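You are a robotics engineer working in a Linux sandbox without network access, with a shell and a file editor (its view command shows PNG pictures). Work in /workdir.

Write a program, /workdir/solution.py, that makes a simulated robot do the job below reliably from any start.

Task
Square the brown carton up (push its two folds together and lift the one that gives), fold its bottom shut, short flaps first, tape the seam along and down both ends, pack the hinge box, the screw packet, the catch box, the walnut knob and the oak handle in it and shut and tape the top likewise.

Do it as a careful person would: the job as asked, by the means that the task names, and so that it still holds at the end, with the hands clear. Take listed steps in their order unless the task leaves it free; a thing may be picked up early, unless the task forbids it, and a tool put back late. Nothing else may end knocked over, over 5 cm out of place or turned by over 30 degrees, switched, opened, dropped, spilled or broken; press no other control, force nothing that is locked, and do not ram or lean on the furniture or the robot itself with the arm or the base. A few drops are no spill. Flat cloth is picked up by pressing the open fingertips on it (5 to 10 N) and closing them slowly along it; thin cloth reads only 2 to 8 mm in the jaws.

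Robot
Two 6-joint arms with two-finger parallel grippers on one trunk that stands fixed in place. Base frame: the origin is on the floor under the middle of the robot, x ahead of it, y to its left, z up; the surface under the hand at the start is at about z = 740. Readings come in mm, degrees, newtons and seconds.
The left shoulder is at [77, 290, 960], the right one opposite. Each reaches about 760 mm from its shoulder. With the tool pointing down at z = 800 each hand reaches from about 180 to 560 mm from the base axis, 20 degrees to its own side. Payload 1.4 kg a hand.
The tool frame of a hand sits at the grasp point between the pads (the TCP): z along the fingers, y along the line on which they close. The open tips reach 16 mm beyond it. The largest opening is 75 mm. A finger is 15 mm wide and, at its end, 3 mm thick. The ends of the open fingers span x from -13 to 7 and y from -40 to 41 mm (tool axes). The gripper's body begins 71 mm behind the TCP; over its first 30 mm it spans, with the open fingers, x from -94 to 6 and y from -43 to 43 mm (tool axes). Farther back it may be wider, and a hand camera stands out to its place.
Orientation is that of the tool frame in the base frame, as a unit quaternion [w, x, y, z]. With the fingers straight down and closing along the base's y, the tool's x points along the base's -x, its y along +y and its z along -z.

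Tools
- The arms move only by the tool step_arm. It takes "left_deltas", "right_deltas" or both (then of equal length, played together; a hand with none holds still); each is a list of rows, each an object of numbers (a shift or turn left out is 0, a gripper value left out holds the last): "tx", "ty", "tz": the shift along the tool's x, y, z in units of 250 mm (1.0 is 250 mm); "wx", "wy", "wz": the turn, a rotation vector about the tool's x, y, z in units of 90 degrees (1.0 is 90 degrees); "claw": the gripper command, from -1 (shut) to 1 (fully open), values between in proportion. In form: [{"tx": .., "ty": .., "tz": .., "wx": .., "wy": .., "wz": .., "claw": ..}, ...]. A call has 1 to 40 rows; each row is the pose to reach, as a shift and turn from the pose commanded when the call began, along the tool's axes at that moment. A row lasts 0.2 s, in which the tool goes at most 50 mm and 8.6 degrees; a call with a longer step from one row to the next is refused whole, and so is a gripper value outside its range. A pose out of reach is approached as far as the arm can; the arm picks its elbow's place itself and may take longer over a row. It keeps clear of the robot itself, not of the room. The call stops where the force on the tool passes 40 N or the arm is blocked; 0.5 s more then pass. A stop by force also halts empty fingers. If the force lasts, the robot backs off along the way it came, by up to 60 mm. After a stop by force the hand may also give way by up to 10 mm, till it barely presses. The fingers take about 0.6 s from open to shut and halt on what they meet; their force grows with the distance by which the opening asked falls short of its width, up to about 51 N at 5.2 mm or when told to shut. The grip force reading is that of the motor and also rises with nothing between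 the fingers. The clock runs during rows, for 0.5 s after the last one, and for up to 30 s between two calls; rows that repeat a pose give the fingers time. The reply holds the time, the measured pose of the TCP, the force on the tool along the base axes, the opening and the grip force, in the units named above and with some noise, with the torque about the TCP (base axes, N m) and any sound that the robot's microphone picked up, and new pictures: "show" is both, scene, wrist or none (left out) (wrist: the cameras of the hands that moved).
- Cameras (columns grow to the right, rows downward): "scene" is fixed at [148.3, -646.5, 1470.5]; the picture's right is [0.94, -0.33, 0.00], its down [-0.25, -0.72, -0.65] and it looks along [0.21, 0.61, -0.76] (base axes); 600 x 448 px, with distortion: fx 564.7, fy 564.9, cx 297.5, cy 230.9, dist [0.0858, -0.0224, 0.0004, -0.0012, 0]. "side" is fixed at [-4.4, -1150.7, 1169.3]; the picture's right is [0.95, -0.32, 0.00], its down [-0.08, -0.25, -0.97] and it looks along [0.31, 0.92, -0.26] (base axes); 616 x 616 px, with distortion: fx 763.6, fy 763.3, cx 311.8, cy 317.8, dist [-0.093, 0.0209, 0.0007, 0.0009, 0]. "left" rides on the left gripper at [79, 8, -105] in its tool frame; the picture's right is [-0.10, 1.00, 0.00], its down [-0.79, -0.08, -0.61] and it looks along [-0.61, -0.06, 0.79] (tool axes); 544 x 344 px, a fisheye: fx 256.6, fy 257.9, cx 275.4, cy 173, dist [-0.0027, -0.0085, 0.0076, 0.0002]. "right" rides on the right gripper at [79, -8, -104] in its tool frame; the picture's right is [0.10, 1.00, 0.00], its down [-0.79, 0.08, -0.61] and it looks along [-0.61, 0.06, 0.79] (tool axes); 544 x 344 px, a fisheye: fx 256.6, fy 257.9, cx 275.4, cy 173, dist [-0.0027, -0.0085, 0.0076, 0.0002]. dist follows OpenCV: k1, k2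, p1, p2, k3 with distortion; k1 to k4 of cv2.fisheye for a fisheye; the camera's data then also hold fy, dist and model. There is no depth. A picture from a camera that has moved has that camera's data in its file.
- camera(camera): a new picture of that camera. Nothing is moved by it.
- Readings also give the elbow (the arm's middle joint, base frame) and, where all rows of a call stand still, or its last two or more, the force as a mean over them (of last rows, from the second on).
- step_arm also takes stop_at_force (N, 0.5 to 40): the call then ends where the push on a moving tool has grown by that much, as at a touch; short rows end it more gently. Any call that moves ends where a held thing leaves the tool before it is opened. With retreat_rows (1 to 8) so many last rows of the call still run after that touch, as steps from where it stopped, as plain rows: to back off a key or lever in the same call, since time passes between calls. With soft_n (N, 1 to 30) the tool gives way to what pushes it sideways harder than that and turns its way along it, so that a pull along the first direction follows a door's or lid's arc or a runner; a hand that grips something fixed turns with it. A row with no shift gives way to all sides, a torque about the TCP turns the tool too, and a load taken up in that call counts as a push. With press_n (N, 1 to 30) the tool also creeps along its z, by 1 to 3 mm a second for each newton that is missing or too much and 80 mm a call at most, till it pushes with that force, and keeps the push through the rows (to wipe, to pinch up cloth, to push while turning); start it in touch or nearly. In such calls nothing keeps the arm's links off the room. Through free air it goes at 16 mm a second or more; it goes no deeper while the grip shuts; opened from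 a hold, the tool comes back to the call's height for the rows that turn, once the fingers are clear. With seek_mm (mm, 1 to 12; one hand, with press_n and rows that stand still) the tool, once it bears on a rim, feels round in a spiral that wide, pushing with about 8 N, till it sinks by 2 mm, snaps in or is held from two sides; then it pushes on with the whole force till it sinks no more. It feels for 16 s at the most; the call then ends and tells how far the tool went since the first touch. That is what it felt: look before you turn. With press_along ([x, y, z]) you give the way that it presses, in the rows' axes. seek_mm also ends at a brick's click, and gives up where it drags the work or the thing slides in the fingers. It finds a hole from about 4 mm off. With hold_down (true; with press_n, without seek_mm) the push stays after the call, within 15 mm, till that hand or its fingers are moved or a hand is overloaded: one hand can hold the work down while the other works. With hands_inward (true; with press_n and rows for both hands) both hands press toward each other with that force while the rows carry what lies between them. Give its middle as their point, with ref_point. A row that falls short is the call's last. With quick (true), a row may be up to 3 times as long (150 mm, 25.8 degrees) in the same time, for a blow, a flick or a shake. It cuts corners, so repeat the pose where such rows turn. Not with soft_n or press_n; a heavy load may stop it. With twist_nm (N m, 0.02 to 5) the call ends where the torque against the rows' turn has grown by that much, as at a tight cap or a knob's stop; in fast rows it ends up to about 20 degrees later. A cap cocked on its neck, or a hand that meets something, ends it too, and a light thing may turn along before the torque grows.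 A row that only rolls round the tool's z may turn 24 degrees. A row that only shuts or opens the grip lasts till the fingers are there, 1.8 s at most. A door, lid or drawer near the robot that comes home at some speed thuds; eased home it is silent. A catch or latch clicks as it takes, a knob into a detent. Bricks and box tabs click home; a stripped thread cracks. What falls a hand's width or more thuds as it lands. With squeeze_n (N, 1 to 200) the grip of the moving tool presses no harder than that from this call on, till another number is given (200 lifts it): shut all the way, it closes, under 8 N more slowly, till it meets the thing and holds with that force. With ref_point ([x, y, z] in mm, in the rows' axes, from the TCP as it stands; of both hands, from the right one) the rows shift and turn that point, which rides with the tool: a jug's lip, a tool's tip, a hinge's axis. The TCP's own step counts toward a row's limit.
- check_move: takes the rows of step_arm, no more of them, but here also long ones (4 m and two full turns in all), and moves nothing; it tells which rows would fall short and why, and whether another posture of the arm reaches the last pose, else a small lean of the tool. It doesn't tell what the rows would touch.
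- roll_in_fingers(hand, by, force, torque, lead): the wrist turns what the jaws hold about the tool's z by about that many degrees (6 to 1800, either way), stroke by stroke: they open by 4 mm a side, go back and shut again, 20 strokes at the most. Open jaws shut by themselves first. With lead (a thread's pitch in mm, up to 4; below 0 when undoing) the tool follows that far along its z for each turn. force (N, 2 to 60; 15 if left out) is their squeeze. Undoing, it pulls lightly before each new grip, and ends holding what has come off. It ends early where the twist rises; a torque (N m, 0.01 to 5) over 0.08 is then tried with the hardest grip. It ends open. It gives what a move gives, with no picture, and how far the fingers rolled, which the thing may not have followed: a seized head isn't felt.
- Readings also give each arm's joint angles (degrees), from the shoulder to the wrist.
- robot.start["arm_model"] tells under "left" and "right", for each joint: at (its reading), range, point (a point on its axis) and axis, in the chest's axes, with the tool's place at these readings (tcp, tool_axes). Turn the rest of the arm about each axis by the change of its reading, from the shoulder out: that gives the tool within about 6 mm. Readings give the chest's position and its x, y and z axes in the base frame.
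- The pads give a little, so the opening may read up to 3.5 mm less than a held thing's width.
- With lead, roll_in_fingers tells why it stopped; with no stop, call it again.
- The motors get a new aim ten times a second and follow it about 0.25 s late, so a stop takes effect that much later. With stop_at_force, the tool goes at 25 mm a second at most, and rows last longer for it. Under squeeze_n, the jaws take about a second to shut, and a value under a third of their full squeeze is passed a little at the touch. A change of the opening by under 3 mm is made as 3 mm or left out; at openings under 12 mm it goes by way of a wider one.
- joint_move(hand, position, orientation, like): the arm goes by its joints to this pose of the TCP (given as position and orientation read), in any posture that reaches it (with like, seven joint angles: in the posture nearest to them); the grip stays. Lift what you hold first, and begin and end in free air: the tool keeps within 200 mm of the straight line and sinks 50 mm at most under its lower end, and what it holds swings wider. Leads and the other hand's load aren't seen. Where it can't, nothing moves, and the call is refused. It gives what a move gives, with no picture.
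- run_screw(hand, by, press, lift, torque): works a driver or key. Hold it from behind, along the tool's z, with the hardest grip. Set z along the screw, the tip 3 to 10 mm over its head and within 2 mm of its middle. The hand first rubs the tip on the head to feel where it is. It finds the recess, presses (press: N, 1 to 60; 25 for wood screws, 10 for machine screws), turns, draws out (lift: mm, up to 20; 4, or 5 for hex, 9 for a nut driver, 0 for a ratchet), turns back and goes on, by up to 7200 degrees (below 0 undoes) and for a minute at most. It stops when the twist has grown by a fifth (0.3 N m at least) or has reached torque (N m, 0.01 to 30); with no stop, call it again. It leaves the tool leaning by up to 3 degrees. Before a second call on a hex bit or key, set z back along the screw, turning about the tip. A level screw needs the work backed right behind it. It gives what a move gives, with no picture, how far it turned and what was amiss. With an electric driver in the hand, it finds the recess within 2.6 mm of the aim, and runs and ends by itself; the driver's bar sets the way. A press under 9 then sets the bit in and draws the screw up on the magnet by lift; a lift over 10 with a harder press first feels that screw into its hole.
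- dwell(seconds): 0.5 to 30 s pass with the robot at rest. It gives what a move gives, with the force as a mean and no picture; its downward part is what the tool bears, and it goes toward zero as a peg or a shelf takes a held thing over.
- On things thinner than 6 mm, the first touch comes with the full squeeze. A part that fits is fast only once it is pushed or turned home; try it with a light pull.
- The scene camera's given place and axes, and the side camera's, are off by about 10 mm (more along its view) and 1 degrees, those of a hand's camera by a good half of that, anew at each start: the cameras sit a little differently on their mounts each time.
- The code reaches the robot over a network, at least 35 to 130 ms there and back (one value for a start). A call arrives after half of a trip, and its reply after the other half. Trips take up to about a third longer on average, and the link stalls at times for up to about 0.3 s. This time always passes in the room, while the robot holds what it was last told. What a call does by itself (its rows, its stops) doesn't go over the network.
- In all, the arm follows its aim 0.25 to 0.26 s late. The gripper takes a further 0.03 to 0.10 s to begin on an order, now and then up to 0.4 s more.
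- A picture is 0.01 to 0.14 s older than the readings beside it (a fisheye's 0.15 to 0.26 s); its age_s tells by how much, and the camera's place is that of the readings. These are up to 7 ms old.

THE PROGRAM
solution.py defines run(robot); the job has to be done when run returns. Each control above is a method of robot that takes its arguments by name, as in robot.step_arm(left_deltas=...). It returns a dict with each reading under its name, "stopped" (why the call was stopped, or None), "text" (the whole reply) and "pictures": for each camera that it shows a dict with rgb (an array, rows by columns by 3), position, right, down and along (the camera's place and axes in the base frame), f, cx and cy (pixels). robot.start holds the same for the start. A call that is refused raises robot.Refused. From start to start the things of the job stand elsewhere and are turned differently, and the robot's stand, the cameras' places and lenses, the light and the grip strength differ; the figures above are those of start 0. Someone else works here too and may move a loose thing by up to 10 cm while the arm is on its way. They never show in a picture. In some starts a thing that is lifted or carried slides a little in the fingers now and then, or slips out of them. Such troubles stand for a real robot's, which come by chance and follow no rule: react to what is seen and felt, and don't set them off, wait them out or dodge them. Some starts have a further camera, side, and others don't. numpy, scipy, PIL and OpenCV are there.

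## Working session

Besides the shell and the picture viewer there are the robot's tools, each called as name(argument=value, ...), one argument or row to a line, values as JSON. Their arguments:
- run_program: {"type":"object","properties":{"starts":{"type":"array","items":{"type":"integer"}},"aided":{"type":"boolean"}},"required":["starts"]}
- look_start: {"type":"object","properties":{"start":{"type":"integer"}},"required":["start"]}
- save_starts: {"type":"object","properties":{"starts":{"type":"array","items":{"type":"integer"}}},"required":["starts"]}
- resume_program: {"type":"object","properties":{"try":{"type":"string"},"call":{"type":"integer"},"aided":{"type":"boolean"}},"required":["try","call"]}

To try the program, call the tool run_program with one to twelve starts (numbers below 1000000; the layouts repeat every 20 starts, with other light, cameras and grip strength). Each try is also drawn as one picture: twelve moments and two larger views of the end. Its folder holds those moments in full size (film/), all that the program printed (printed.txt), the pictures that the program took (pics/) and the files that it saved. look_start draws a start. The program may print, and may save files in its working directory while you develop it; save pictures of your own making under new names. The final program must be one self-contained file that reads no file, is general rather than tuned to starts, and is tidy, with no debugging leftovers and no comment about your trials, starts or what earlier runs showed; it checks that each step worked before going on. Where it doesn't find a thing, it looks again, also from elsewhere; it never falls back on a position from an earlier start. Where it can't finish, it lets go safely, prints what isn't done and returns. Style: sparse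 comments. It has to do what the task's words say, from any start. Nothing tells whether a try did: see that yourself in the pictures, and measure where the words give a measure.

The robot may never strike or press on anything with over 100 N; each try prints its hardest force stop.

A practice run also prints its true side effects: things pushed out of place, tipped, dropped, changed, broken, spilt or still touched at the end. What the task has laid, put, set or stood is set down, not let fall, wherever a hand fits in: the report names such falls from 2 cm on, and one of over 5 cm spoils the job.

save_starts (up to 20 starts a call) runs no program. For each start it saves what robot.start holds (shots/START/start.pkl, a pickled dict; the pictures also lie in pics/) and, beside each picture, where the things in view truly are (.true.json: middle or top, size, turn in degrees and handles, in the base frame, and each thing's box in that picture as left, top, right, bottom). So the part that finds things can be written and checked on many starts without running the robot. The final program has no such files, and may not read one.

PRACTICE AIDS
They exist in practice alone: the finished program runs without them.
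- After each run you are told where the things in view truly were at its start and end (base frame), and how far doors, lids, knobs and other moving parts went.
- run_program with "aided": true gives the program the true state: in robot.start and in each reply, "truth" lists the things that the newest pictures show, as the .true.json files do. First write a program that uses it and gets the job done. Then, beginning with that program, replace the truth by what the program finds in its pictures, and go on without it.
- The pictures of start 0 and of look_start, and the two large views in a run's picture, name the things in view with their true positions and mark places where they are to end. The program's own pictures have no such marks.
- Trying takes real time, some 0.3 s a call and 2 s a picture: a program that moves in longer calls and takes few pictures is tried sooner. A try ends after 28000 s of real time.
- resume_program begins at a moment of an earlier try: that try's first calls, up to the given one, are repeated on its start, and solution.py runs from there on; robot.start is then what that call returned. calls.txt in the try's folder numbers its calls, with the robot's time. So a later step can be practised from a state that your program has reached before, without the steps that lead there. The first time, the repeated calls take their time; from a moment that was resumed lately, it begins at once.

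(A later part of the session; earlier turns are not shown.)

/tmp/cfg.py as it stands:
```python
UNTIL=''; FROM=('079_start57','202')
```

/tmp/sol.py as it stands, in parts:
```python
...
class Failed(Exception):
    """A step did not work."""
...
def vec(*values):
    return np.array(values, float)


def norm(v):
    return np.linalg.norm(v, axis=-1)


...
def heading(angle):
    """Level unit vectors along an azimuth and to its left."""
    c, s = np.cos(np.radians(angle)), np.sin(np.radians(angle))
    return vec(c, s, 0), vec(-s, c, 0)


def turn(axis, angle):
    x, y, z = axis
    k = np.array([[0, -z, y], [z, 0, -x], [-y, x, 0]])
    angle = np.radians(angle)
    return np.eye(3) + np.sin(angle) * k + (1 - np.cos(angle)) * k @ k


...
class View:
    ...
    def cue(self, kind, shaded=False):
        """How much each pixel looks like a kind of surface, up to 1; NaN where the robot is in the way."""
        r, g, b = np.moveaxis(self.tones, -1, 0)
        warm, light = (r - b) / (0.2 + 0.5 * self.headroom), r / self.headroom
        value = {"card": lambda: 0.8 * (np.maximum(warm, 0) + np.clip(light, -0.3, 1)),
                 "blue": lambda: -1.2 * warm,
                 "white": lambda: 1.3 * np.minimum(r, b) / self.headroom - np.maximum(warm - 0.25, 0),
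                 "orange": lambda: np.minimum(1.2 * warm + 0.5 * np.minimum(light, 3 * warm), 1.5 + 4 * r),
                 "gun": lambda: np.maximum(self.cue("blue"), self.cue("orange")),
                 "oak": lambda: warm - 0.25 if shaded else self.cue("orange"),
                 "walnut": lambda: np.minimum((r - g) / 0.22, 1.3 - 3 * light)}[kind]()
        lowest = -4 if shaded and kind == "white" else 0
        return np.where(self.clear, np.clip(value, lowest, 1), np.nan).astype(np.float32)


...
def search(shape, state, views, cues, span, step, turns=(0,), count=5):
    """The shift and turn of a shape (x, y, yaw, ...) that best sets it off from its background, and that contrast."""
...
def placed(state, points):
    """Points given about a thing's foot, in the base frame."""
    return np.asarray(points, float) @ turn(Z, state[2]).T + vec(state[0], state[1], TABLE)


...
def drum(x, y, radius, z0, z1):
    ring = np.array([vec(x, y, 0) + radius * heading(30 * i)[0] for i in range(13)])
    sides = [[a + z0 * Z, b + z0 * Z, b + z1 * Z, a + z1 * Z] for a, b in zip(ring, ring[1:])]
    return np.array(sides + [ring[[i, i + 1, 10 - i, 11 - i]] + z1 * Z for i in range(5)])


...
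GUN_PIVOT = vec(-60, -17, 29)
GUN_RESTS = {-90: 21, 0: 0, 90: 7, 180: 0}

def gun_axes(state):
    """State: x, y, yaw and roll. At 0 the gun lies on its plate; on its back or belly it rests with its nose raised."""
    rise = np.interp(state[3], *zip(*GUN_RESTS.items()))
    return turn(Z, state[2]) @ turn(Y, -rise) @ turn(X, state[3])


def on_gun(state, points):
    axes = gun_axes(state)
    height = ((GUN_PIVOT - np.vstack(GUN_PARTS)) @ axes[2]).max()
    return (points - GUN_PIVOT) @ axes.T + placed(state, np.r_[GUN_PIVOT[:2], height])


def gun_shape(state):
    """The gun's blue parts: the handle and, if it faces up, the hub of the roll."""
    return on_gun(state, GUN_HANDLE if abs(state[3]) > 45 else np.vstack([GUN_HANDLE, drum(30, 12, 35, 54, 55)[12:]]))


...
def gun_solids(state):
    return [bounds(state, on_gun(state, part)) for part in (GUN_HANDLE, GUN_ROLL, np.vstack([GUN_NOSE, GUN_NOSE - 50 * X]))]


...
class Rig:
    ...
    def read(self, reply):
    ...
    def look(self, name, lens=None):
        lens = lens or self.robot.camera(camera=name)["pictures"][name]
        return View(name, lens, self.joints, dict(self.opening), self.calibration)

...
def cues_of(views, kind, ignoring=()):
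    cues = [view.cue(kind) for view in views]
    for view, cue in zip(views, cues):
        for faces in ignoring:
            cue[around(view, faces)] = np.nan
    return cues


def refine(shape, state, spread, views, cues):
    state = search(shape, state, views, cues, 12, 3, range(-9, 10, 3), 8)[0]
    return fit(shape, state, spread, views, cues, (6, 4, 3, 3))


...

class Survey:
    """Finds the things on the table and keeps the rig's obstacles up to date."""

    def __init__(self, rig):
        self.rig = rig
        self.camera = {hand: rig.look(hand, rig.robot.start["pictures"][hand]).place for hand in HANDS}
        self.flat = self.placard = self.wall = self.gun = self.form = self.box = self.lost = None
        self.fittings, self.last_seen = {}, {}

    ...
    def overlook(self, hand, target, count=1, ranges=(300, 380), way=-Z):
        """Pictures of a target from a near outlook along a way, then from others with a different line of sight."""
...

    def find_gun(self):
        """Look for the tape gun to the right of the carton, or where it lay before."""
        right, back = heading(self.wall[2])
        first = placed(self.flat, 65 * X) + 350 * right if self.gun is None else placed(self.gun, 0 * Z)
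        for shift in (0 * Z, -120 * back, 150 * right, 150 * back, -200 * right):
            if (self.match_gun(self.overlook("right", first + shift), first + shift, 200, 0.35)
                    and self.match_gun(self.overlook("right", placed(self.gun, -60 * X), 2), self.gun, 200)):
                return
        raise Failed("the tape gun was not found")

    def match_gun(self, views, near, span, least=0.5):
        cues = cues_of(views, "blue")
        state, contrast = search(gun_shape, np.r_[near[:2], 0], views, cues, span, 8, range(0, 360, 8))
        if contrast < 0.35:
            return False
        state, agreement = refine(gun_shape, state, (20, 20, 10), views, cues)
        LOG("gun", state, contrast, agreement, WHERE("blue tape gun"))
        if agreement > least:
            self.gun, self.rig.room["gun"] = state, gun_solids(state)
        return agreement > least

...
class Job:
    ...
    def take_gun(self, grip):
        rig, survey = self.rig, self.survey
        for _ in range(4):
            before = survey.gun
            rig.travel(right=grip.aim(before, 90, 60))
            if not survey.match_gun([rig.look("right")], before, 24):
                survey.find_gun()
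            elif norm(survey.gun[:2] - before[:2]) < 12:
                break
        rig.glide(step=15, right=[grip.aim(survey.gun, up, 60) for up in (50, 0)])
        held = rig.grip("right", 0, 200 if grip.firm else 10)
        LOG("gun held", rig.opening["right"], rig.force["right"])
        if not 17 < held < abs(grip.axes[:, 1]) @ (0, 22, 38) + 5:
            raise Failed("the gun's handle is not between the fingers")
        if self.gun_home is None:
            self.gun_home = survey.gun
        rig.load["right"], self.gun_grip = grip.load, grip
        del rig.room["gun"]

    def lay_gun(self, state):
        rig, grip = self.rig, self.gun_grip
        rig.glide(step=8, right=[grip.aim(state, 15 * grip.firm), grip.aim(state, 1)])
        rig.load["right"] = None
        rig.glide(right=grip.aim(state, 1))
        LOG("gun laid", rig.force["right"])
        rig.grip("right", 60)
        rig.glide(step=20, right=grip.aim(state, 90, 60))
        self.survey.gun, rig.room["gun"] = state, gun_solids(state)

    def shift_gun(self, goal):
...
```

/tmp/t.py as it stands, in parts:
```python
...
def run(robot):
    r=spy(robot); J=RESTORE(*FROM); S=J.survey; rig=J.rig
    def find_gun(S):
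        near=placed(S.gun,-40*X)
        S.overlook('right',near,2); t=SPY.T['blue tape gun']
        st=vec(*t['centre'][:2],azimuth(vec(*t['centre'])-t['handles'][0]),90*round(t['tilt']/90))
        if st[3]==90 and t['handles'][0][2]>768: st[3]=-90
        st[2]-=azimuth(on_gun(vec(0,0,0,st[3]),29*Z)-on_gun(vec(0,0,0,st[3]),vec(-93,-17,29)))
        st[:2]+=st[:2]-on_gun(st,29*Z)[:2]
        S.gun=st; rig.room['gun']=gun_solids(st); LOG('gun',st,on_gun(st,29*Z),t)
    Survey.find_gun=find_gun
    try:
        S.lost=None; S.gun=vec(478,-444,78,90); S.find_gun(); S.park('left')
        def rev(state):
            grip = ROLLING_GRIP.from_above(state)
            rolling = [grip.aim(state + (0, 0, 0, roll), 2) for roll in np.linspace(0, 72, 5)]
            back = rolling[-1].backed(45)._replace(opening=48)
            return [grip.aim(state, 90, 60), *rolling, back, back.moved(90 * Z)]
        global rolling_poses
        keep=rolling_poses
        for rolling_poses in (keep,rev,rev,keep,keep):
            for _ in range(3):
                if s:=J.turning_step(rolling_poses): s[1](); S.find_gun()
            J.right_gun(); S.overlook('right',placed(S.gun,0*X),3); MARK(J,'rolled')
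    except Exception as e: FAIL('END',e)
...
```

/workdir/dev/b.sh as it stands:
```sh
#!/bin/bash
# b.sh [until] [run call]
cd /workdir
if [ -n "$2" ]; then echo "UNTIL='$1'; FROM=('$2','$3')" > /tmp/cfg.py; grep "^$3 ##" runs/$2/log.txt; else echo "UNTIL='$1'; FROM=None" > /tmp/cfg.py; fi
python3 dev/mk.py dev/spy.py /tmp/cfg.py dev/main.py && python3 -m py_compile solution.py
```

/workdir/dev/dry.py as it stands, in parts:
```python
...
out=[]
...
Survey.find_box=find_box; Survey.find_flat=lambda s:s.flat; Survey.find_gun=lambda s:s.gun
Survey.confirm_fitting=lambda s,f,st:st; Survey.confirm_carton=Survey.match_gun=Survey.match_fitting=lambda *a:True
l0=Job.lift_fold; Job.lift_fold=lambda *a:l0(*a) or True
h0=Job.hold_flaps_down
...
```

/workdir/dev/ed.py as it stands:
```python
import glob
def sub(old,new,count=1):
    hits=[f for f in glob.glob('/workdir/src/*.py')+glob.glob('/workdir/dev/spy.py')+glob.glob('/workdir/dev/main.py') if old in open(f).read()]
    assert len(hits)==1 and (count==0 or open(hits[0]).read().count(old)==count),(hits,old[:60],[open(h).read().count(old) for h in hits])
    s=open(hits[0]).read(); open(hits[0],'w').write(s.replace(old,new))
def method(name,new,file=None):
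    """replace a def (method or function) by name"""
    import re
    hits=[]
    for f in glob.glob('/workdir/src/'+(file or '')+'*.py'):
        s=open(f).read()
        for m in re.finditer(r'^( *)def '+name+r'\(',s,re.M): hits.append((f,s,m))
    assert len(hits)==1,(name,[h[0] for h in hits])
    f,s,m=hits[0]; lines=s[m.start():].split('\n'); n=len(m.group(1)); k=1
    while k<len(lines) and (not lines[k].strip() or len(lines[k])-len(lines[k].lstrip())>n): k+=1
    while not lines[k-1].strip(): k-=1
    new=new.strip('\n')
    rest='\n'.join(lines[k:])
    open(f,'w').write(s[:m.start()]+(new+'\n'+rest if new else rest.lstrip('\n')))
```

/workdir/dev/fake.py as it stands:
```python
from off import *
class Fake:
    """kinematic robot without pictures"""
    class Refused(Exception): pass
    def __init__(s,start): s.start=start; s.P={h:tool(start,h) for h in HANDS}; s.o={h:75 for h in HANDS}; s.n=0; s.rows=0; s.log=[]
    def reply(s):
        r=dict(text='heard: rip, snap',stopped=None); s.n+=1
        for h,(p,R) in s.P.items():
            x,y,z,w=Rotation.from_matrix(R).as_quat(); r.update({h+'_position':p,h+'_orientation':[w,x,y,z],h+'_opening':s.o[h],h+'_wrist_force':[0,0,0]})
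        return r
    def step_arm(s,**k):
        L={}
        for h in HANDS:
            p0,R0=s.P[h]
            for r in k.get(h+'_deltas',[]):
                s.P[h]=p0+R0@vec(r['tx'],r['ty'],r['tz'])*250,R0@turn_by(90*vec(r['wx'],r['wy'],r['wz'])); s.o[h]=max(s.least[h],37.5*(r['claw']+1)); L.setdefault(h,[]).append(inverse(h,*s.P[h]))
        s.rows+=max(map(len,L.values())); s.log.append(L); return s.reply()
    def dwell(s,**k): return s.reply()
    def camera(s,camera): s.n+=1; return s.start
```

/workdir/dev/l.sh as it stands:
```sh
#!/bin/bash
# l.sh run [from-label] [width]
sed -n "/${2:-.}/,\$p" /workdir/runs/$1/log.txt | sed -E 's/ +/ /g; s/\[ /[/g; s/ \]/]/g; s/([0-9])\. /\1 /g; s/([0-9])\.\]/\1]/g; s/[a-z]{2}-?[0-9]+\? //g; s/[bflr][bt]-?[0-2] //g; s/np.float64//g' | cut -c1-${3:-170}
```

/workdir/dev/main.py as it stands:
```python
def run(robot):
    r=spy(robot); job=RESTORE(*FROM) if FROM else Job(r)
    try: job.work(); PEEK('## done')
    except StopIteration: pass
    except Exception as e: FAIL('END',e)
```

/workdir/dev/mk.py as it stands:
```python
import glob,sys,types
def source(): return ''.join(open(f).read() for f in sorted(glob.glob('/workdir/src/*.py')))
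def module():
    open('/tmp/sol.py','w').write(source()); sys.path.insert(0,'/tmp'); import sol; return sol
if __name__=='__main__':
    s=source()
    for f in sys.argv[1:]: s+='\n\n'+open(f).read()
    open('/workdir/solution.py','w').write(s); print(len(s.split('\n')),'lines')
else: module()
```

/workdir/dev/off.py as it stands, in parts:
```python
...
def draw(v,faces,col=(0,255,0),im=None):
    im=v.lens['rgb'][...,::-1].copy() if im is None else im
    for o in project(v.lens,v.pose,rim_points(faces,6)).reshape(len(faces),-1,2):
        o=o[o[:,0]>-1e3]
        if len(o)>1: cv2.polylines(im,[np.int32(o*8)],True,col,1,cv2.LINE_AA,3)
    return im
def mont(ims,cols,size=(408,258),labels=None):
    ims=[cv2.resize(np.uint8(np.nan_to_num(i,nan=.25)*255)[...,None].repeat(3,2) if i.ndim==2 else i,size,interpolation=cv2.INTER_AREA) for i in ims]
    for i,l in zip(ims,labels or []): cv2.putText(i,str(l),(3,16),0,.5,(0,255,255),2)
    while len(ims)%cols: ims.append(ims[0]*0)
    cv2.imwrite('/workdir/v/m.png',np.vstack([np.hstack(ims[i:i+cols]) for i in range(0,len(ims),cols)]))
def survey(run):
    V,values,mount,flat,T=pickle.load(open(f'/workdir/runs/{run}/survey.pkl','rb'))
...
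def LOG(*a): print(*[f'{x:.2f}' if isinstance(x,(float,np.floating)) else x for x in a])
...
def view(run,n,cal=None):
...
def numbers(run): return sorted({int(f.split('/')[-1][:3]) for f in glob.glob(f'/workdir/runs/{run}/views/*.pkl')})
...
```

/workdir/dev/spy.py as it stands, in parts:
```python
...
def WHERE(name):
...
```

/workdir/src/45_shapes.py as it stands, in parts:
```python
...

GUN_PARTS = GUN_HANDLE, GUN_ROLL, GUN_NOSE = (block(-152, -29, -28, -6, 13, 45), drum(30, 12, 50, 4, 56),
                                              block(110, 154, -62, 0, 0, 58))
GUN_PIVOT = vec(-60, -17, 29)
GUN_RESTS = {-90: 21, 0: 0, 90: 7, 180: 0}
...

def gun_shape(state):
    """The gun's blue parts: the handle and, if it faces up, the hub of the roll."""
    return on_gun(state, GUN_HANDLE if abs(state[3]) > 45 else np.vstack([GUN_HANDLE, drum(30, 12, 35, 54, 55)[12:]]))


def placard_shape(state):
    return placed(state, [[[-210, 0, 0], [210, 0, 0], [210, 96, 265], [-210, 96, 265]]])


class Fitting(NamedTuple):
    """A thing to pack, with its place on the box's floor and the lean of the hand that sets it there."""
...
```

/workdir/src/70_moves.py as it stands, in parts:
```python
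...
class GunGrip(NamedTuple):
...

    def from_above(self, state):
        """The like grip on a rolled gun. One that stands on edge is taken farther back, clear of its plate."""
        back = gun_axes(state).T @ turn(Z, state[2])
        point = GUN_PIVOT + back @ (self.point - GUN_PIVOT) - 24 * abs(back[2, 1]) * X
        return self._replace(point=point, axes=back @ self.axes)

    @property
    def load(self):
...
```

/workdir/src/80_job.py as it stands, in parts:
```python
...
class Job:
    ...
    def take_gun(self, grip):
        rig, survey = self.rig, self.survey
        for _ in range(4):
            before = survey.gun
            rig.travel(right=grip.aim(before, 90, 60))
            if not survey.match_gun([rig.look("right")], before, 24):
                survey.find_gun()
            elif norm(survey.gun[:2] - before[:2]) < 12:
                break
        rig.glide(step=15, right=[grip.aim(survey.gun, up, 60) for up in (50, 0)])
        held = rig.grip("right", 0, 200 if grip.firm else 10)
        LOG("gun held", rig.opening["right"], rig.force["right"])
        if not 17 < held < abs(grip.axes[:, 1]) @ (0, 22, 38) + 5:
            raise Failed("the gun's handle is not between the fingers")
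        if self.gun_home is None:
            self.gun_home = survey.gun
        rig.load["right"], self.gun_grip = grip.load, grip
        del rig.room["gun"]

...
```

View /workdir/v/m.png

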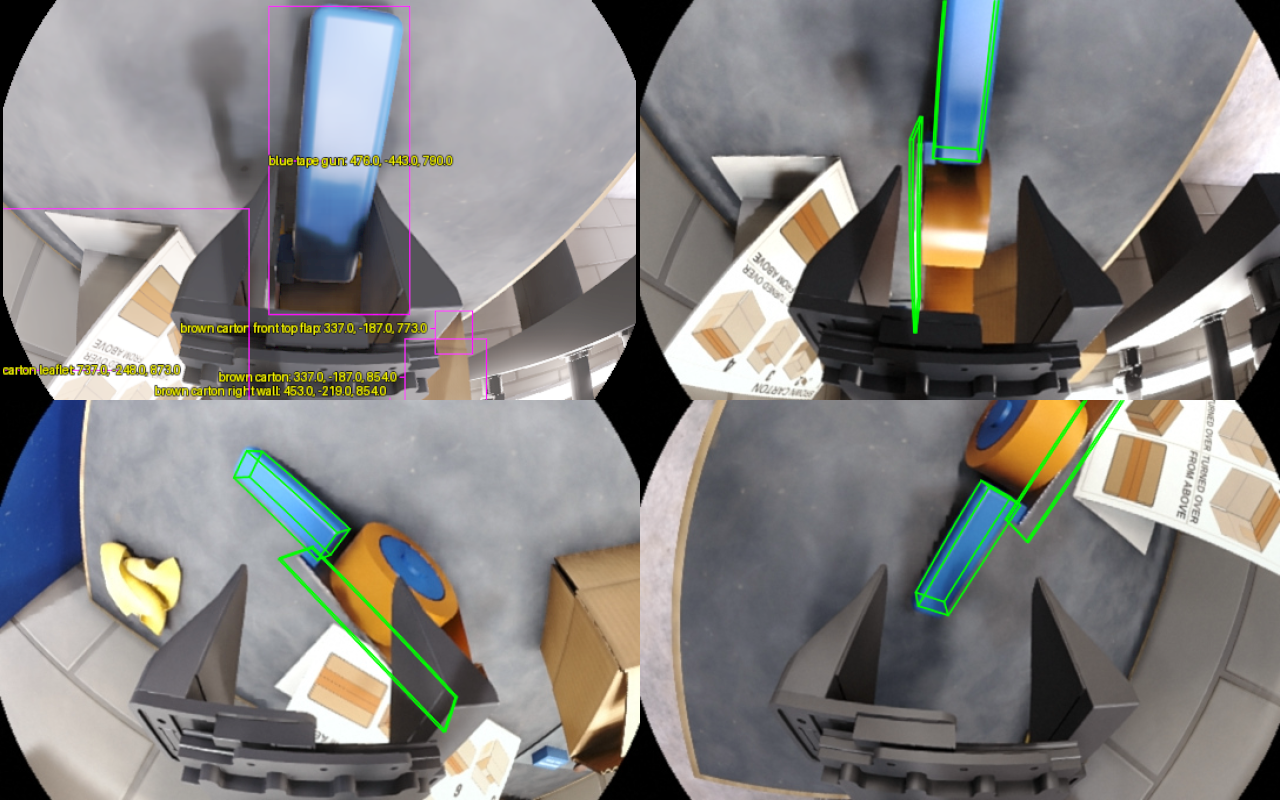

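```bash
cd /workdir && cat > /tmp/e.py <<'E'
from ed import *
sub("(0, 22, 38) + 5","(0, 22, 32) + 5")
sub("_replace(opening=48)","_replace(opening=44)")
method('from_above','''
    def from_above(self, state):
        """The like grip on a rolled gun. One that stands on edge is taken far back, clear of its plate."""
        back = gun_axes(state).T @ turn(Z, state[2])
        point = GUN_PIVOT + (back @ (self.point - GUN_PIVOT) if abs(back[2, 2]) > 0.7 else -48 * X)
        return self._replace(point=point, axes=back @ self.axes)
''')
E
dev/py /tmp/e.py; sed -i 's/opening=48/opening=44/' /tmp/t.py; python3 dev/mk.py dev/spy.py /tmp/cfg.py /tmp/t.py
```

```text
2154 lines
```

resume_program(
  try="079_start57",
  call=202,
  aided=true,
)

```text
start 57: the program ran to its end; ended at 670 s after 116 calls; force stops 0; side effects: none; picture: runs/084_start57/film.png
truly, at the start (base frame, mm): brown carton middle [422.0, -147.0, 742.0], turned -100.0 degrees; hinge box middle [694.0, 85.0, 761.0], turned -89.0 degrees; brown carton inside top [380.0, -140.0, 808.0], turned -100.0 degrees; screw packet middle [601.0, 69.0, 763.0], turned -78.0 degrees; catch box middle [591.0, 172.0, 759.0], turned -85.0 degrees; walnut knob middle [683.0, 195.0, 765.0], turned -173.0 degrees; oak handle middle [625.0, 274.0, 760.0], turned -167.0 degrees; brown carton left bottom flap middle [350.0, -104.0, 748.0], turned to 0.0 degrees (shut 90.0, open 0.0); brown carton front bottom flap middle [341.0, -133.0, 742.0], turned to 0.0 degrees (shut 90.0, open 0.0); brown carton left wall middle [427.0, -118.0, 748.0], turned to 2.0 degrees (shut 90.0, open 0.0); brown carton back bottom flap middle [319.0, -261.0, 750.0], turned to 0.0 degrees (shut 90.0, open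 0.0); brown carton back wall middle [399.0, -275.0, 750.0], turned to 178.0 degrees (shut 90.0, open 0.0); brown carton right bottom flap middle [317.0, -291.0, 744.0], turned to -0.0 degrees (shut 90.0, open 0.0); brown carton left top flap middle [503.0, -131.0, 748.0], turned to 0.0 degrees (shut 90.0, open 0.0); brown carton front top flap middle [502.0, -161.0, 742.0], turned to 0.0 degrees (shut 90.0, open 0.0); brown carton right wall middle [394.0, -305.0, 744.0], turned to 2.0 degrees (shut 90.0, open 0.0)
truly, at the end (base frame, mm): brown carton middle [337.0, -187.0, 854.0], turned -49.0 degrees; hinge box middle [694.0, 85.0, 761.0], turned -89.0 degrees; brown carton inside top [388.0, -143.0, 896.0], turned -49.0 degrees; screw packet middle [601.0, 69.0, 763.0], turned -78.0 degrees; catch box middle [591.0, 172.0, 759.0], turned -85.0 degrees; walnut knob middle [683.0, 195.0, 765.0], turned -173.0 degrees; oak handle middle [625.0, 274.0, 760.0], turned -167.0 degrees; blue tape gun middle [497.0, -446.0, 769.0], turned -34.0 degrees; brown carton right wall middle [453.0, -219.0, 854.0], turned to 87.0 degrees (shut 90.0, open 0.0); brown carton right bottom flap middle [433.0, -193.0, 892.0], turned to 101.0 degrees (shut 90.0, open 0.0); brown carton right top flap middle [453.0, -218.0, 777.0], turned to 1.2 degrees (shut 90.0, open 0.0); brown carton front bottom flap middle [357.0, -169.0, 922.0], turned to 53.2 degrees (shut 90.0, open 0.0); brown carton front top flap middle [337.0, -187.0, 773.0], turned to 0.5 degrees (shut 90.0, open 0.0); brown carton back bottom flap middle [422.0, -122.0, 922.0], turned to 53.3 degrees (shut 90.0, open 0.0); carton leaflet middle [737.0, -248.0, 873.0], turned -101.0 degrees; brown carton left wall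 middle [326.0, -72.0, 854.0], turned to 87.0 degrees (shut 90.0, open 0.0)
truly, parts that move: brown carton left bottom flap turns from 90 (shut) to 0 (open) degrees: 0 at the start, 0 to 99.5 on the way, 99.5 at the end; brown carton front bottom flap turns from 90 (shut) to 0 (open) degrees: 0 at the start, 0 to 53.2 on the way, 53.2 at the end; brown carton left wall turns from 90 (shut) to 0 (open) degrees: 2 at the start, 2 to 87 on the way, 87 at the end; brown carton back bottom flap turns from 90 (shut) to 0 (open) degrees: 0 at the start, 0 to 53.3 on the way, 53.3 at the end; brown carton back wall turns from 90 (shut) to 0 (open) degrees: 178 at the start, 93 to 178 on the way, 93 at the end; brown carton right bottom flap turns from 90 (shut) to 0 (open) degrees: -0 at the start, -0 to 101 on the way, 101 at the end; brown carton left top flap turns from 90 (shut) to 0 (open) degrees: 0 at the start, 0 to 1.2 on the way, 1.2 at the end; brown carton front top flap turns from 90 (shut) to 0 (open) degrees: 0 at the start, 0 to 0.5 on the way, 0.5 at the end
```

```bash
cd /workdir && dev/l.sh 084_start57 . 270 | sed "s/'name.*gun', //; s/'size.*'yaw/yaw/; s/'foot.*'hand/hand/" | uniq -f1
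```

```text
206 gun [460.9 -442.4 77.6 -90] [478 -444 789.8] {'centre': [478.0, -444.0, 789.0], yaw': 78.0, 'tilt': 90, handles': [[458.0, -535.0, 772.0]]}
207 shift [460.9 -467.4 -52.4 -90] 10.93 [-0.3 1 -0] True
211 gun held 34.00 [-1.7 1.7 0.9]
214 gun laid [-0.3 0.6 2.8]
220 gun [469.2 -468 -52.4 -90] [457 -480 789.8] {'centre': [457.0, -480.0, 789.0], yaw': -53.0, 'tilt': 90, handles': [[400.0, -406.0, 772.0]]}
224 gun held 34.00 [-1.4 -1.2 0.5]
231 gun [453 -481 -54.1 0] [453 -481 769] {'centre': [453.0, -481.0, 769.0], yaw': -54.0, 'tilt': 0, handles': [[384.0, -415.0, 769.0]]}
237 ## rolled 118
237 shift [453 -506 -39.1 0] 22.79 [0.3 0 -1] True
241 gun held 21.80 [-0.7 1.5 0.8]
244 gun laid [0.2 -0.2 -1.2]
250 gun [456 -503 -39.9 0] [456 -503 769] {'centre': [456.0, -503.0, 769.0], yaw': -40.0, 'tilt': 0, handles': [[373.0, -456.0, 769.0]]}
254 gun held 22.00 [-0.1 0.2 -0.2]
261 gun [475 -482 -38.5 0] [475 -482 769] {'centre': [475.0, -482.0, 769.0], yaw': -39.0, 'tilt': 0, handles': [[391.0, -437.0, 769.0]]}
267 ## rolled 209
271 gun held 22.00 [0.8 -0.1 0.1]
278 gun [493 -452 -32.4 0] [493 -452 769] {'centre': [493.0, -452.0, 769.0], yaw': -32.0, 'tilt': 0, handles': [[404.0, -416.0, 769.0]]}
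284 ## rolled 272
288 gun held 22.00 [0.7 -1.2 1.4]
295 gun [495 -449 -33.2 0] [495 -449 769] {'centre': [495.0, -449.0, 769.0], yaw': -33.0, 'tilt': 0, handles': [[407.0, -412.0, 769.0]]}
301 ## rolled 332
305 gun held 22.00 [-0.6 -1.6 1]
312 gun [497 -446 -34.5 0] [497 -446 769] {'centre': [497.0, -446.0, 769.0], yaw': -34.0, 'tilt': 0, handles': [[410.0, -407.0, 769.0]]}
318 ## rolled 395
```

```bash
cd /workdir && sed -i 's/np.linspace(0, 72, 5)/np.linspace(0, -66, 5)/; s/(keep,rev,rev,keep,keep)/(rev,keep,keep)/' /tmp/t.py; echo 'GUN_RESTS={-180:0,**GUN_RESTS}' >> /tmp/t.py; python3 dev/mk.py dev/spy.py /tmp/cfg.py /tmp/t.py
```

```text
2155 lines
```

resume_program(
  try="079_start57",
  call=202,
  aided=true,
)

```text
start 57: the program ran to its end; ended at 522 s after 39 calls; force stops 1, the hardest at 43 N; side effects: fit gun is still touched; picture: runs/085_start57/film.png
truly, at the start (base frame, mm): brown carton middle [422.0, -147.0, 742.0], turned -100.0 degrees; hinge box middle [694.0, 85.0, 761.0], turned -89.0 degrees; brown carton inside top [380.0, -140.0, 808.0], turned -100.0 degrees; screw packet middle [601.0, 69.0, 763.0], turned -78.0 degrees; catch box middle [591.0, 172.0, 759.0], turned -85.0 degrees; walnut knob middle [683.0, 195.0, 765.0], turned -173.0 degrees; oak handle middle [625.0, 274.0, 760.0], turned -167.0 degrees; brown carton left bottom flap middle [350.0, -104.0, 748.0], turned to 0.0 degrees (shut 90.0, open 0.0); brown carton front bottom flap middle [341.0, -133.0, 742.0], turned to 0.0 degrees (shut 90.0, open 0.0); brown carton left wall middle [427.0, -118.0, 748.0], turned to 2.0 degrees (shut 90.0, open 0.0); brown carton back bottom flap middle [319.0, -261.0, 750.0], turned to 0.0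 degrees (shut 90.0, open 0.0); brown carton back wall middle [399.0, -275.0, 750.0], turned to 178.0 degrees (shut 90.0, open 0.0); brown carton right bottom flap middle [317.0, -291.0, 744.0], turned to -0.0 degrees (shut 90.0, open 0.0); brown carton left top flap middle [503.0, -131.0, 748.0], turned to 0.0 degrees (shut 90.0, open 0.0); brown carton front top flap middle [502.0, -161.0, 742.0], turned to 0.0 degrees (shut 90.0, open 0.0); brown carton right wall middle [394.0, -305.0, 744.0], turned to 2.0 degrees (shut 90.0, open 0.0)
truly, at the end (base frame, mm): brown carton middle [337.0, -187.0, 854.0], turned -49.0 degrees; hinge box middle [694.0, 85.0, 761.0], turned -89.0 degrees; brown carton inside top [388.0, -143.0, 896.0], turned -49.0 degrees; screw packet middle [601.0, 69.0, 763.0], turned -78.0 degrees; catch box middle [591.0, 172.0, 759.0], turned -85.0 degrees; walnut knob middle [683.0, 195.0, 765.0], turned -173.0 degrees; oak handle middle [625.0, 274.0, 760.0], turned -167.0 degrees; blue tape gun middle [485.0, -496.0, 768.0], turned 28.0 degrees; brown carton right top flap middle [453.0, -218.0, 777.0], turned to 1.2 degrees (shut 90.0, open 0.0); brown carton right wall middle [453.0, -219.0, 854.0], turned to 87.0 degrees (shut 90.0, open 0.0); brown carton right bottom flap middle [433.0, -193.0, 892.0], turned to 101.0 degrees (shut 90.0, open 0.0); yellow duster middle [693.0, -739.0, 760.0], its own corners [[757.0, -710.0, 741.0], [781.0, -792.0, 743.0], [695.0, -696.0, 784.0], [639.0, -661.0, 741.0]], 20% lying open; brown carton front top flap middle [337.0, -187.0, 773.0], turned to 0.5 degrees (shut 90.0, open 0.0); brown carton left wall middle [326.0, -72.0, 854.0], turned to 87.0 degrees (shut 90.0, open 0.0); brown carton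 left bottom flap middle [347.0, -98.0, 893.0], turned to 99.5 degrees (shut 90.0, open 0.0); brown carton front bottom flap middle [357.0, -169.0, 922.0], turned to 53.2 degrees (shut 90.0, open 0.0)
truly, parts that move: brown carton left bottom flap turns from 90 (shut) to 0 (open) degrees: 0 at the start, 0 to 99.5 on the way, 99.5 at the end; brown carton front bottom flap turns from 90 (shut) to 0 (open) degrees: 0 at the start, 0 to 53.2 on the way, 53.2 at the end; brown carton left wall turns from 90 (shut) to 0 (open) degrees: 2 at the start, 2 to 87 on the way, 87 at the end; brown carton back bottom flap turns from 90 (shut) to 0 (open) degrees: 0 at the start, 0 to 53.3 on the way, 53.3 at the end; brown carton back wall turns from 90 (shut) to 0 (open) degrees: 178 at the start, 93 to 178 on the way, 93 at the end; brown carton right bottom flap turns from 90 (shut) to 0 (open) degrees: -0 at the start, -0 to 101 on the way, 101 at the end; brown carton left top flap turns from 90 (shut) to 0 (open) degrees: 0 at the start, 0 to 1.2 on the way, 1.2 at the end; brown carton front top flap turns from 90 (shut) to 0 (open) degrees: 0 at the start, 0 to 0.5 on the way, 0.5 at the end
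FAILED 240 END a move ended early: stopped in row 9 (right hand): the force
```

```bash
cd /workdir && dev/l.sh 085_start57 . 270 | sed "s/'name.*gun', //; s/'size.*'yaw/yaw/; s/'foot.*'hand/hand/" | uniq -f1; ls runs/085_start57/views | tr '\n' ' ' | sed 's/_right.pkl//g'
```

```text
206 gun [460.9 -442.4 77.6 -90] [478 -444 789.8] {'centre': [478.0, -444.0, 789.0], yaw': 78.0, 'tilt': 90, handles': [[458.0, -535.0, 772.0]]}
207 shift [460.9 -467.4 67.6 -90] 25.00 [-0.4 0.9 -0] True
211 gun held 34.00 [2.6 -1.8 2.7]
214 gun laid [1.2 -2.6 1.5]
220 gun [464.5 -462.4 67.5 -90] [481 -467 789.8] {'centre': [481.0, -467.0, 789.0], yaw': 67.0, 'tilt': 90, handles': [[445.0, -554.0, 772.0]]}
224 gun held 34.00 [-0.9 -1.3 0.5]
231 gun [469.6 -470.8 30.7 180] [487 -500 769] {'centre': [487.0, -500.0, 767.0], yaw': 30.0, 'tilt': 176, handles': [[398.0, -533.0, 761.0]]}
237 ## rolled 151
237 shift [381.5 -514.8 -14.3 180] 23.80 [0.3 -0 1] True
240 > stopped in row 9 (right hand): the force on the tool passed its limit at 43 N (the readings are from after the stop); the commanded pose is now the measured one
240 FAILED END a move ended early: stopped in row 9 (right hand): the force on the tool passed its limit at 43 N (the readings are from after the stop); the commanded pose is now the measured one [('shift_gun', 1726), ('take_gun', 1687), ('glide', 699), ('play', 712)]
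241 failed [[0.4, 0.7, -0.1], [-0.02, 0.0, 0.01], [0.3, 0.9, 4.3], [-0.16, -0.16, 0.0]] | C[337, -187, 854] y-49 t90 fb53 lb100 rb101 lw87 rw87 
204 206 209 218 220 222 229 231 233 235 237 239 
```

```bash
cd /workdir && cat > /tmp/a.py <<'E'
from off import *
f=cv2.imread('runs/085_start57/film.png')[600:,640:]
ims=[np.uint8(255*(f/255)**0.5)]
for n in (229,231,233,237,239):
    v=view('085_start57',n); st=vec(469.6,-470.8,30.7,180)
    ims.append(draw(v,on_gun(st,GUN_HANDLE)))
mont(ims,3,(480,304))
E
dev/py /tmp/a.py
```

```text
(no output)
```

View /workdir/v/m.png

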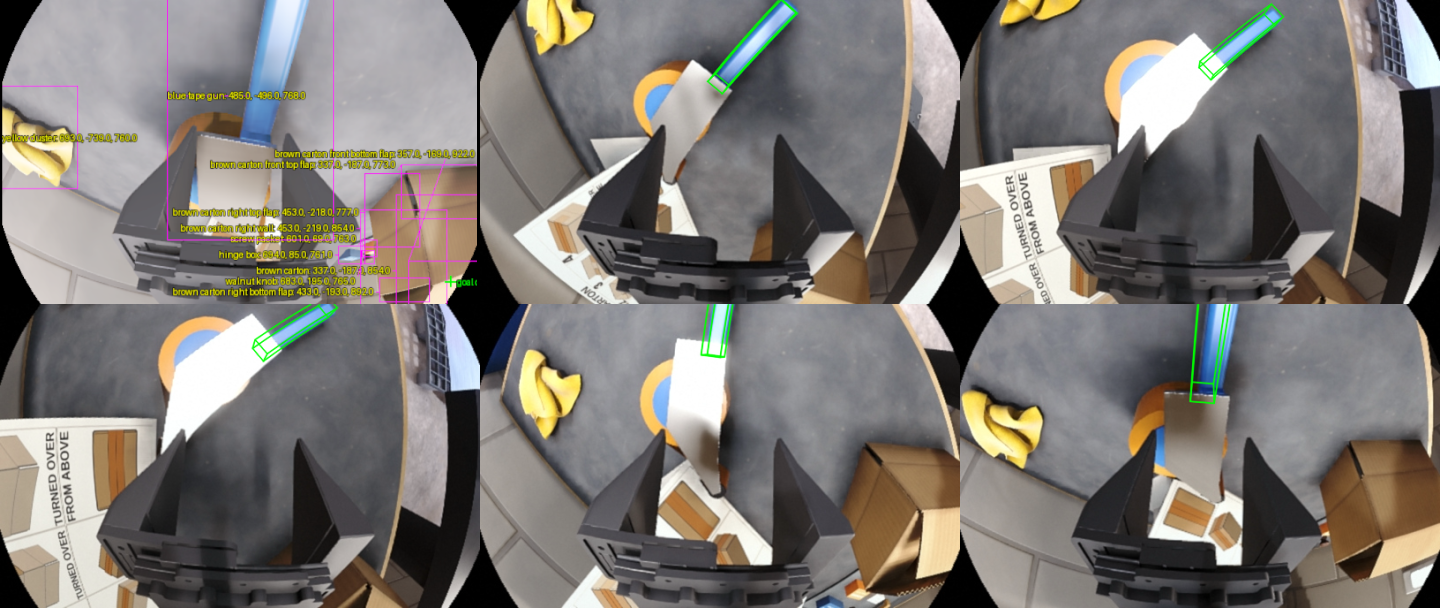

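```bash
cd /workdir && cat > /tmp/e.py <<'E'
from ed import *
method('from_above','''
    def from_above(self, state):
        """A gun that does not lie on its plate is taken far back, clear of it."""
        axes = gun_axes(state).T @ turn(Z, state[2]) @ self.axes
        return self._replace(point=GUN_PIVOT - 48 * X, axes=axes) if state[3] else self
''')
sub("GUN_RESTS = {-90: 21, 0: 0, 90: 7, 180: 0}","GUN_RESTS = {-180: 4, -90: 21, 0: 0, 90: 7}")
sub('''                 "gun": lambda: np.maximum(self.cue("blue"), self.cue("orange")),
''','')
method('find_gun','''
    def find_gun(self):
        """Look for the tape gun to the right of the carton, or where it lay before, whichever way up."""
        right, back = heading(self.wall[2])
        first, rolls = (placed(self.flat, 65 * X) + 350 * right, [0]) if self.gun is None else (placed(self.gun, 0 * Z), GUN_RESTS)
        for shift in (0 * Z, -120 * back, 150 * back, 150 * right, -200 * right):
            target = first + shift
            for count in (1, 2, 2):
                state, agreement, tape = match_gun(self.overlook("right", target, count), target, 200, rolls)
                if count > 1 and agreement > 0.5 and tape > 0.2:
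                    self.note_gun(state)
                    return
                if agreement < 0.35:
                    break
                target = placed(state, -60 * X)
        raise Failed("the tape gun was not found")

    def note_gun(self, state):
        self.gun, self.rig.room["gun"] = state, gun_solids(state)
''')
method('match_gun','')
sub('''class Survey:''','''def match_gun(views, near, span, rolls):
    """The gun's likeliest state, how much of its blue outline agrees, and how well its tape stands out."""
    blue, orange, matches = cues_of(views, "blue"), cues_of(views, "orange"), [(None, 0, 0)]
    for roll, yaw in itertools.product(rolls, (0, 180)):
        state, contrast = search(gun_shape, np.r_[near[:2], yaw, roll], views, blue, span, 8, range(-88, 89, 8))
        if contrast > 0.35:
            state[:3], agreement = refine(lambda place: gun_shape([*place, roll]), state[:3], (20, 20, 10), views, blue)
            tape = search(lambda state: on_gun(state, GUN_ROLL), state, views, orange, 5, 5)[1]
            matches.append((state, agreement, tape))
    LOG("gun", *[f"{a.round()} {b:.2f} {c:.2f}" for a, b, c in sorted(matches[1:], key=lambda m: -m[1] - m[2])[:2]], WHERE("blue tape gun"))
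    return max(matches, key=lambda match: match[1] + match[2])


class Survey:''')
sub('''            if not survey.match_gun([rig.look("right")], before, 24):
                survey.find_gun()
            elif norm(survey.gun[:2] - before[:2]) < 12:
                break
''','''            state, agreement, _ = match_gun([rig.look("right")], before, 24, before[3:])
            if agreement < 0.5:
                survey.find_gun()
            else:
                survey.note_gun(state)
                if norm(state[:2] - before[:2]) < 12:
                    break
''')
sub('''        self.survey.gun, rig.room["gun"] = state, gun_solids(state)
''','''        self.survey.note_gun(state)
''')
E
dev/py /tmp/e.py; sed -i 's/Survey.match_gun=//; s/^l0=Job.lift_fold/sol.match_gun=lambda v,n,*a:(n,1,1)\nl0=Job.lift_fold/' dev/dry.py; cat > /tmp/g.py <<'E'
from off import *
import sol
sets=[('079_start57',ns) for ns in ([197,199],[217,219],[223,225],[215],[193],[312,314],[316,318])]+[('073_start18',[208,210]),('073_start25',[588,590]),('073_start25',[586])]
sets+=[('085_start57',ns) for ns in ([204,206],[209],[218,220],[229],[229,231],[233,235],[233,237],[239])]+[('084_start57',ns) for ns in ([218,220],[222],[229,231])]
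for r in sorted(glob.glob('runs/07[59]_*')):
    r=r[5:]; m=re.findall(r'^(\d+) gun \[',open(f'runs/{r}/log.txt').read(),re.M)[:2]; N=numbers(r); k=N.index(int(m[1]))
    sets+=[(r,N[k-1:k+1])]
for r,ns in sets[int(sys.argv[1]):int(sys.argv[2])]:
    vs=[view(r,n) for n in ns]; t=[view(r,n).T.get('blue tape gun') for n in numbers(r) if ns[-1]<=n<ns[-1]+6][-1]
    print(r[1:3],r[9:],ns,np.int32(t['centre'][:2]+[t['yaw'],t['tilt']]),end=' ')
    match_gun(vs,vec(*t['centre'])+(20,-10,0),100,GUN_RESTS)
E
timeout 570 dev/py /tmp/g.py 0 99 | sed -E 's/ +/ /g; s/([0-9])\. /\1 /g; s/\.\]/]/g; s/\[ /[/g'
```

```text
79 57 [197, 199] [478 -444 78 90] gun [458 -444 77 -90] 0.87 0.57 [467 -448 74 90] 0.84 0.35 
79 57 [217, 219] [478 -444 78 90] gun [457 -440 78 -90] 0.75 0.79 [459 -440 77 -90] 0.73 0.77 
79 57 [223, 225] [478 -444 78 90] gun [457 -448 78 -90] 0.74 0.80 [456 -448 78 -90] 0.73 0.78 
79 57 [215] [478 -444 78 90] gun [455 -444 79 -90] 1.00 0.65 [468 -443 74 90] 0.93 0.44 
79 57 [193] [478 -444 78 90] gun [456 -444 78 -90] 1.00 0.00 [455 -444 79 -90] 1.00 0.00 
79 57 [312, 314] [479 -452 82 90] gun [459 -450 81 -90] 0.79 0.82 [460 -450 81 -90] 0.78 0.81 
79 57 [316, 318] [479 -452 82 90] gun [462 -447 80 -90] 0.74 0.37 [464 -452 80 90] 0.78 0.31 
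73 18 [208, 210] [630 -448 87 0] gun [629 -443 86 0] 0.87 0.65 [629 -443 86 0] 0.87 0.65 
73 25 [588, 590] [566 -719 37 0] gun [563 -721 36 0] 0.71 0.49 [585 -662 239 0] 0.68 0.49 
73 25 [586] [566 -719 37 0] gun [564 -720 42 0] 0.81 0.72 [610 -703 138 0] 0.53 0.57 
85 57 [204, 206] [478 -444 78 90] gun [459 -441 77 -90] 0.76 0.55 [454 -443 79 -90] 0.51 0.57 
85 57 [209] [478 -444 78 90] gun [459 -442 76 90] 0.77 0.13 [459 -443 77 -90] 0.66 0.05 
85 57 [218, 220] [481 -467 67 90] gun [463 -462 66 -90] 0.77 0.54 [467 -467 65 90] 0.67 0.24 
85 57 [229] [486 -498 30 174] gun [462 -475 30 -180] 0.68 0.41 [465 -476 31 90] 0.59 0.21 
85 57 [229, 231] [486 -498 30 175] gun [464 -474 30 -180] 0.66 0.25 [458 -480 31 -90] 0.53 0.15 
85 57 [233, 235] [483 -495 30 174] gun [452 -477 33 -90] 0.56 0.05 [534 -552 266 -90] 0.30 0.12 
85 57 [233, 237] [483 -495 30 174] gun [451 -479 33 -90] 0.54 0.17 [441 -485 30 -180] 0.64 0.05 
85 57 [239] [483 -495 30 174] gun [461 -469 30 -180] 0.91 0.26 [461 -463 31 90] 0.73 0.10 
84 57 [218, 220] [457 -480 -53 90] gun [469 -478 -52 -90] 0.86 0.59 [472 -480 -53 90] 0.58 0.49 
84 57 [222] [457 -480 -53 90] gun [464 -473 -53 -90] 0.74 0.31 [474 -473 -50 90] 0.59 0.30 
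84 57 [229, 231] [453 -481 -54 0] gun [449 -491 -55 0] 0.92 0.43 [465 -478 269 0] 0.50 0.42 
75 11 [46, 48] [516 -573 -15 0] gun [519 -583 -15 0] 0.96 0.36 [563 -549 230 0] 0.64 0.36 
75 15 [45, 47] [415 -527 -14 0] gun [413 -534 -16 0] 0.80 0.21 [458 -501 226 0] 0.64 0.20 
75 16 [45, 47] [389 -448 -3 0] gun [393 -443 -3 0] 0.93 0.52 [433 -402 229 0] 0.70 0.48 
75 17 [46, 48] [382 -483 -13 0] gun [380 -493 -14 0] 0.91 0.44 [443 -477 177 0] 0.53 0.46 
75 18 [46, 48] [512 -515 3 0] gun [513 -520 3 0] 0.92 0.38 [564 -531 111 0] 0.52 0.39 
75 25 [46, 48] [525 -449 9 0] gun [520 -458 8 0] 0.97 0.27 [519 -457 8 -180] 0.90 0.03 
75 26 [46, 48] [471 -483 24 0] gun [478 -482 24 0] 0.87 0.33 [498 -426 255 0] 0.82 0.28 
75 39 [45, 47] [444 -561 -16 0] gun [442 -572 -17 0] 0.92 0.33 [446 -572 -17 -180] 0.85 0.02 
79 40 [46, 48] [329 -476 -7 0] gun [332 -483 -8 0] 0.83 0.30 [327 -481 -7 -180] 0.81 0.03 
79 45 [46, 48] [525 -449 9 0] gun [519 -459 8 0] 0.96 0.30 [518 -458 8 -180] 0.85 0.02 
79 48 [47, 49] [443 -552 20 0] gun [440 -554 19 0] 0.96 0.31 [441 -554 19 -180] 0.85 0.03 
79 49 [45, 47] [443 -380 16 0] gun [446 -378 16 0] 0.94 0.64 [466 -327 256 0] 0.55 0.63 
79 53 [45, 47] [580 -549 7 0] gun [575 -551 6 0] 0.88 0.41 [592 -509 277 0] 0.76 0.39 
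79 54 [45, 47] [382 -508 -1 0] gun [381 -512 -2 0] 0.93 0.25 [416 -469 242 0] 0.82 0.22 
79 57 [45, 47] [382 -483 -13 0] gun [383 -486 -13 0] 0.88 0.55 [420 -451 238 0] 0.48 0.51 
79 58 [46, 48] [512 -515 3 0] gun [511 -519 2 0] 0.94 0.40 [538 -474 253 0] 0.79 0.38 
```

```bash
cd /workdir && cat > /tmp/e.py <<'E'
from ed import *
method('gun_shape','''
def gun_shape(state):
    """What is seen from above of the gun's blue parts: its handle and the hub of its roll."""
    parts = {0: np.vstack([GUN_HANDLE, GUN_HUB]), -180: np.minimum(GUN_HANDLE, (-42, 0, 58))}
    return on_gun(state, parts.get(state[3], GUN_HANDLE))


def roll_shape(state):
    return on_gun(state, np.maximum(GUN_ROLL, (-42, 20, 0)) if state[3] == -180 else GUN_ROLL)
''')
sub("GUN_PIVOT = vec","GUN_HUB = drum(30, 12, 35, 54, 55)[12:]\nGUN_PIVOT = vec")
sub("drum(30, 12, 50, 4, 56)","drum(30, 12, 51, 4, 56)")
method('match_gun','''
def match_gun(views, near, span, rolls):
    """The gun's likeliest state, how much of its blue outline agrees, and how well its tape stands out."""
    blue, orange, matches = cues_of(views, "blue"), cues_of(views, "orange"), [(0, None, 0, 0)]
    for roll in rolls:
        for turns in np.array_split(range(0, 360, 8), 2 if roll else 1):
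            state, contrast = search(gun_shape, np.r_[near[:2], 0, roll], views, blue, span, 8, turns)
            if contrast > 0.35:
                state[:3], agreement = refine(lambda place: gun_shape([*place, roll]), state[:3], (20, 20, 10), views, blue)
                tape = search(roll_shape, state, views, orange, 6, 6)[1]
                matches.append((agreement + tape, state, agreement, tape))
    LOG("gun", *[f"{a.round()} {b:.2f} {c:.2f}" for _, a, b, c in sorted(matches[1:], key=lambda m: -m[0])[:2]], WHERE("blue tape gun"))
    return max(matches, key=lambda match: match[0])[1:]
''')
sub("agreement > 0.5 and tape > 0.2:","agreement > 0.5 and (tape > 0.2 or state[3] == 0):")
E
dev/py /tmp/e.py; timeout 570 dev/py /tmp/g.py 0 99 | sed -E 's/ +/ /g; s/([0-9])\. /\1 /g; s/\.\]/]/g; s/\[ /[/g' | cut -d' ' -f1,2,5- | sed -E 's/\] gun/ >/; s/\[[0-9]+ -[0-9]+ (-?[0-9]+ -?[0-9]+)\]( [0-9.-]+ [0-9.-]+ )$/| \1\2/'
```

```text
79 57 [478 -444 78 90 > [457 -444 77 -90] 0.87 0.55 | 74 90 0.84 0.36 
79 57 [478 -444 78 90 > [459 -440 77 -90] 0.80 0.90 | 71 90 0.66 0.17 
79 57 [478 -444 78 90 > [456 -448 78 -90] 0.72 0.85 | 76 90 0.78 0.65 
79 57 -444 78 90 > [455 -444 79 -90] 1.00 0.64 | 73 90 0.95 0.46 
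79 57 -444 78 90 > [456 -444 78 -90] 1.00 0.00 | 73 90 1.00 0.00 
79 57 [479 -452 82 90 > [459 -450 81 -90] 0.79 0.90 | 76 90 0.79 0.41 
79 57 [479 -452 82 90 > [462 -447 81 -90] 0.75 0.39 | 80 90 0.78 0.32 
73 18 [630 -448 87 0 > [628 -443 86 0] 0.87 0.85 | 99 -90 0.48 0.42 
73 25 [566 -719 37 0 > [563 -721 36 0] 0.71 0.59 | 53 90 0.44 0.22 
73 25 -719 37 0 > [564 -720 42 0] 0.81 0.91 | 33 -180 0.91 0.14 
85 57 [478 -444 78 90 > [458 -441 77 -90] 0.81 0.57 | 70 90 0.59 0.22 
85 57 -444 78 90 > [459 -442 76 90] 0.77 0.11 | 77 -90 0.81 0.05 
85 57 [481 -467 67 90 > [463 -462 66 -90] 0.77 0.53 | 65 90 0.67 0.31 
85 57 -498 30 174 > [474 -468 30 -180] 0.63 0.33 | 31 -90 0.54 0.32 
85 57 [486 -498 30 175 > [457 -480 32 -90] 0.54 0.19 | 30 -180 0.67 0.04 
85 57 [483 -495 30 174 > [468 -467 31 -180] 0.73 0.41 | 33 -90 0.51 0.05 
85 57 [483 -495 30 174 > [465 -471 31 -180] 0.64 0.31 | 33 -90 0.53 0.19 
85 57 -495 30 174 > [473 -462 29 -180] 0.93 0.44 | 31 90 0.76 0.18 
84 57 [457 -480 -53 90 > [468 -478 307 -90] 0.86 0.59 | 307 90 0.58 0.50 
84 57 -480 -53 90 > [464 -472 307 -90] 0.87 0.29 | 304 90 0.60 0.31 
84 57 [453 -481 -54 0 > [449 -491 305 0] 0.92 0.54 | 305 -180 0.74 -0.06 
75 11 [516 -573 -15 0 > [519 -583 345 0] 0.96 0.53 | -10 90 0.49 0.32 
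75 15 [415 -527 -14 0 > [413 -534 344 0] 0.79 0.22 | 346 -180 0.77 0.01 
75 16 [389 -448 -3 0 > [393 -443 -3 0] 0.93 0.72 | -1 -180 0.81 0.00 
75 17 [382 -483 -13 0 > [379 -493 346 0] 0.91 0.65 | 347 -180 0.74 0.01 
75 18 [512 -515 3 0 > [513 -520 3 0] 0.92 0.52 | 3 -180 0.80 -0.11 
75 25 [525 -449 9 0 > [520 -458 8 0] 0.96 0.35 | 318 -90 0.47 0.30 
75 26 [471 -483 24 0 > [478 -482 24 0] 0.87 0.34 | 26 -90 0.56 0.18 
75 39 [444 -561 -16 0 > [442 -572 343 0] 0.92 0.39 | 343 -180 0.82 0.00 
79 40 [329 -476 -7 0 > [332 -483 352 0] 0.81 0.36 | 353 -180 0.76 -0.02 
79 45 [525 -449 9 0 > [519 -459 8 0] 0.98 0.38 | 4 -90 0.44 0.20 
79 48 [443 -552 20 0 > [440 -554 19 0] 0.96 0.30 | 19 -180 0.75 -0.02 
79 49 [443 -380 16 0 > [446 -378 16 0] 0.94 0.85 | 21 90 0.56 0.25 
79 53 [580 -549 7 0 > [575 -551 6 0] 0.88 0.58 | 7 -180 0.76 0.00 
79 54 [382 -508 -1 0 > [381 -512 -2 0] 0.93 0.34 | 358 -90 0.55 0.16 
79 57 [382 -483 -13 0 > [383 -487 347 0] 0.90 0.69 | 15 -180 0.42 0.33 
79 58 [512 -515 3 0 > [511 -519 2 0] 0.94 0.57 | 7 90 0.38 0.28 
```

```bash
cd /workdir && dev/b.sh "tip the" 085_start57 237
```

```text
237 ## rolled 151
2151 lines
```

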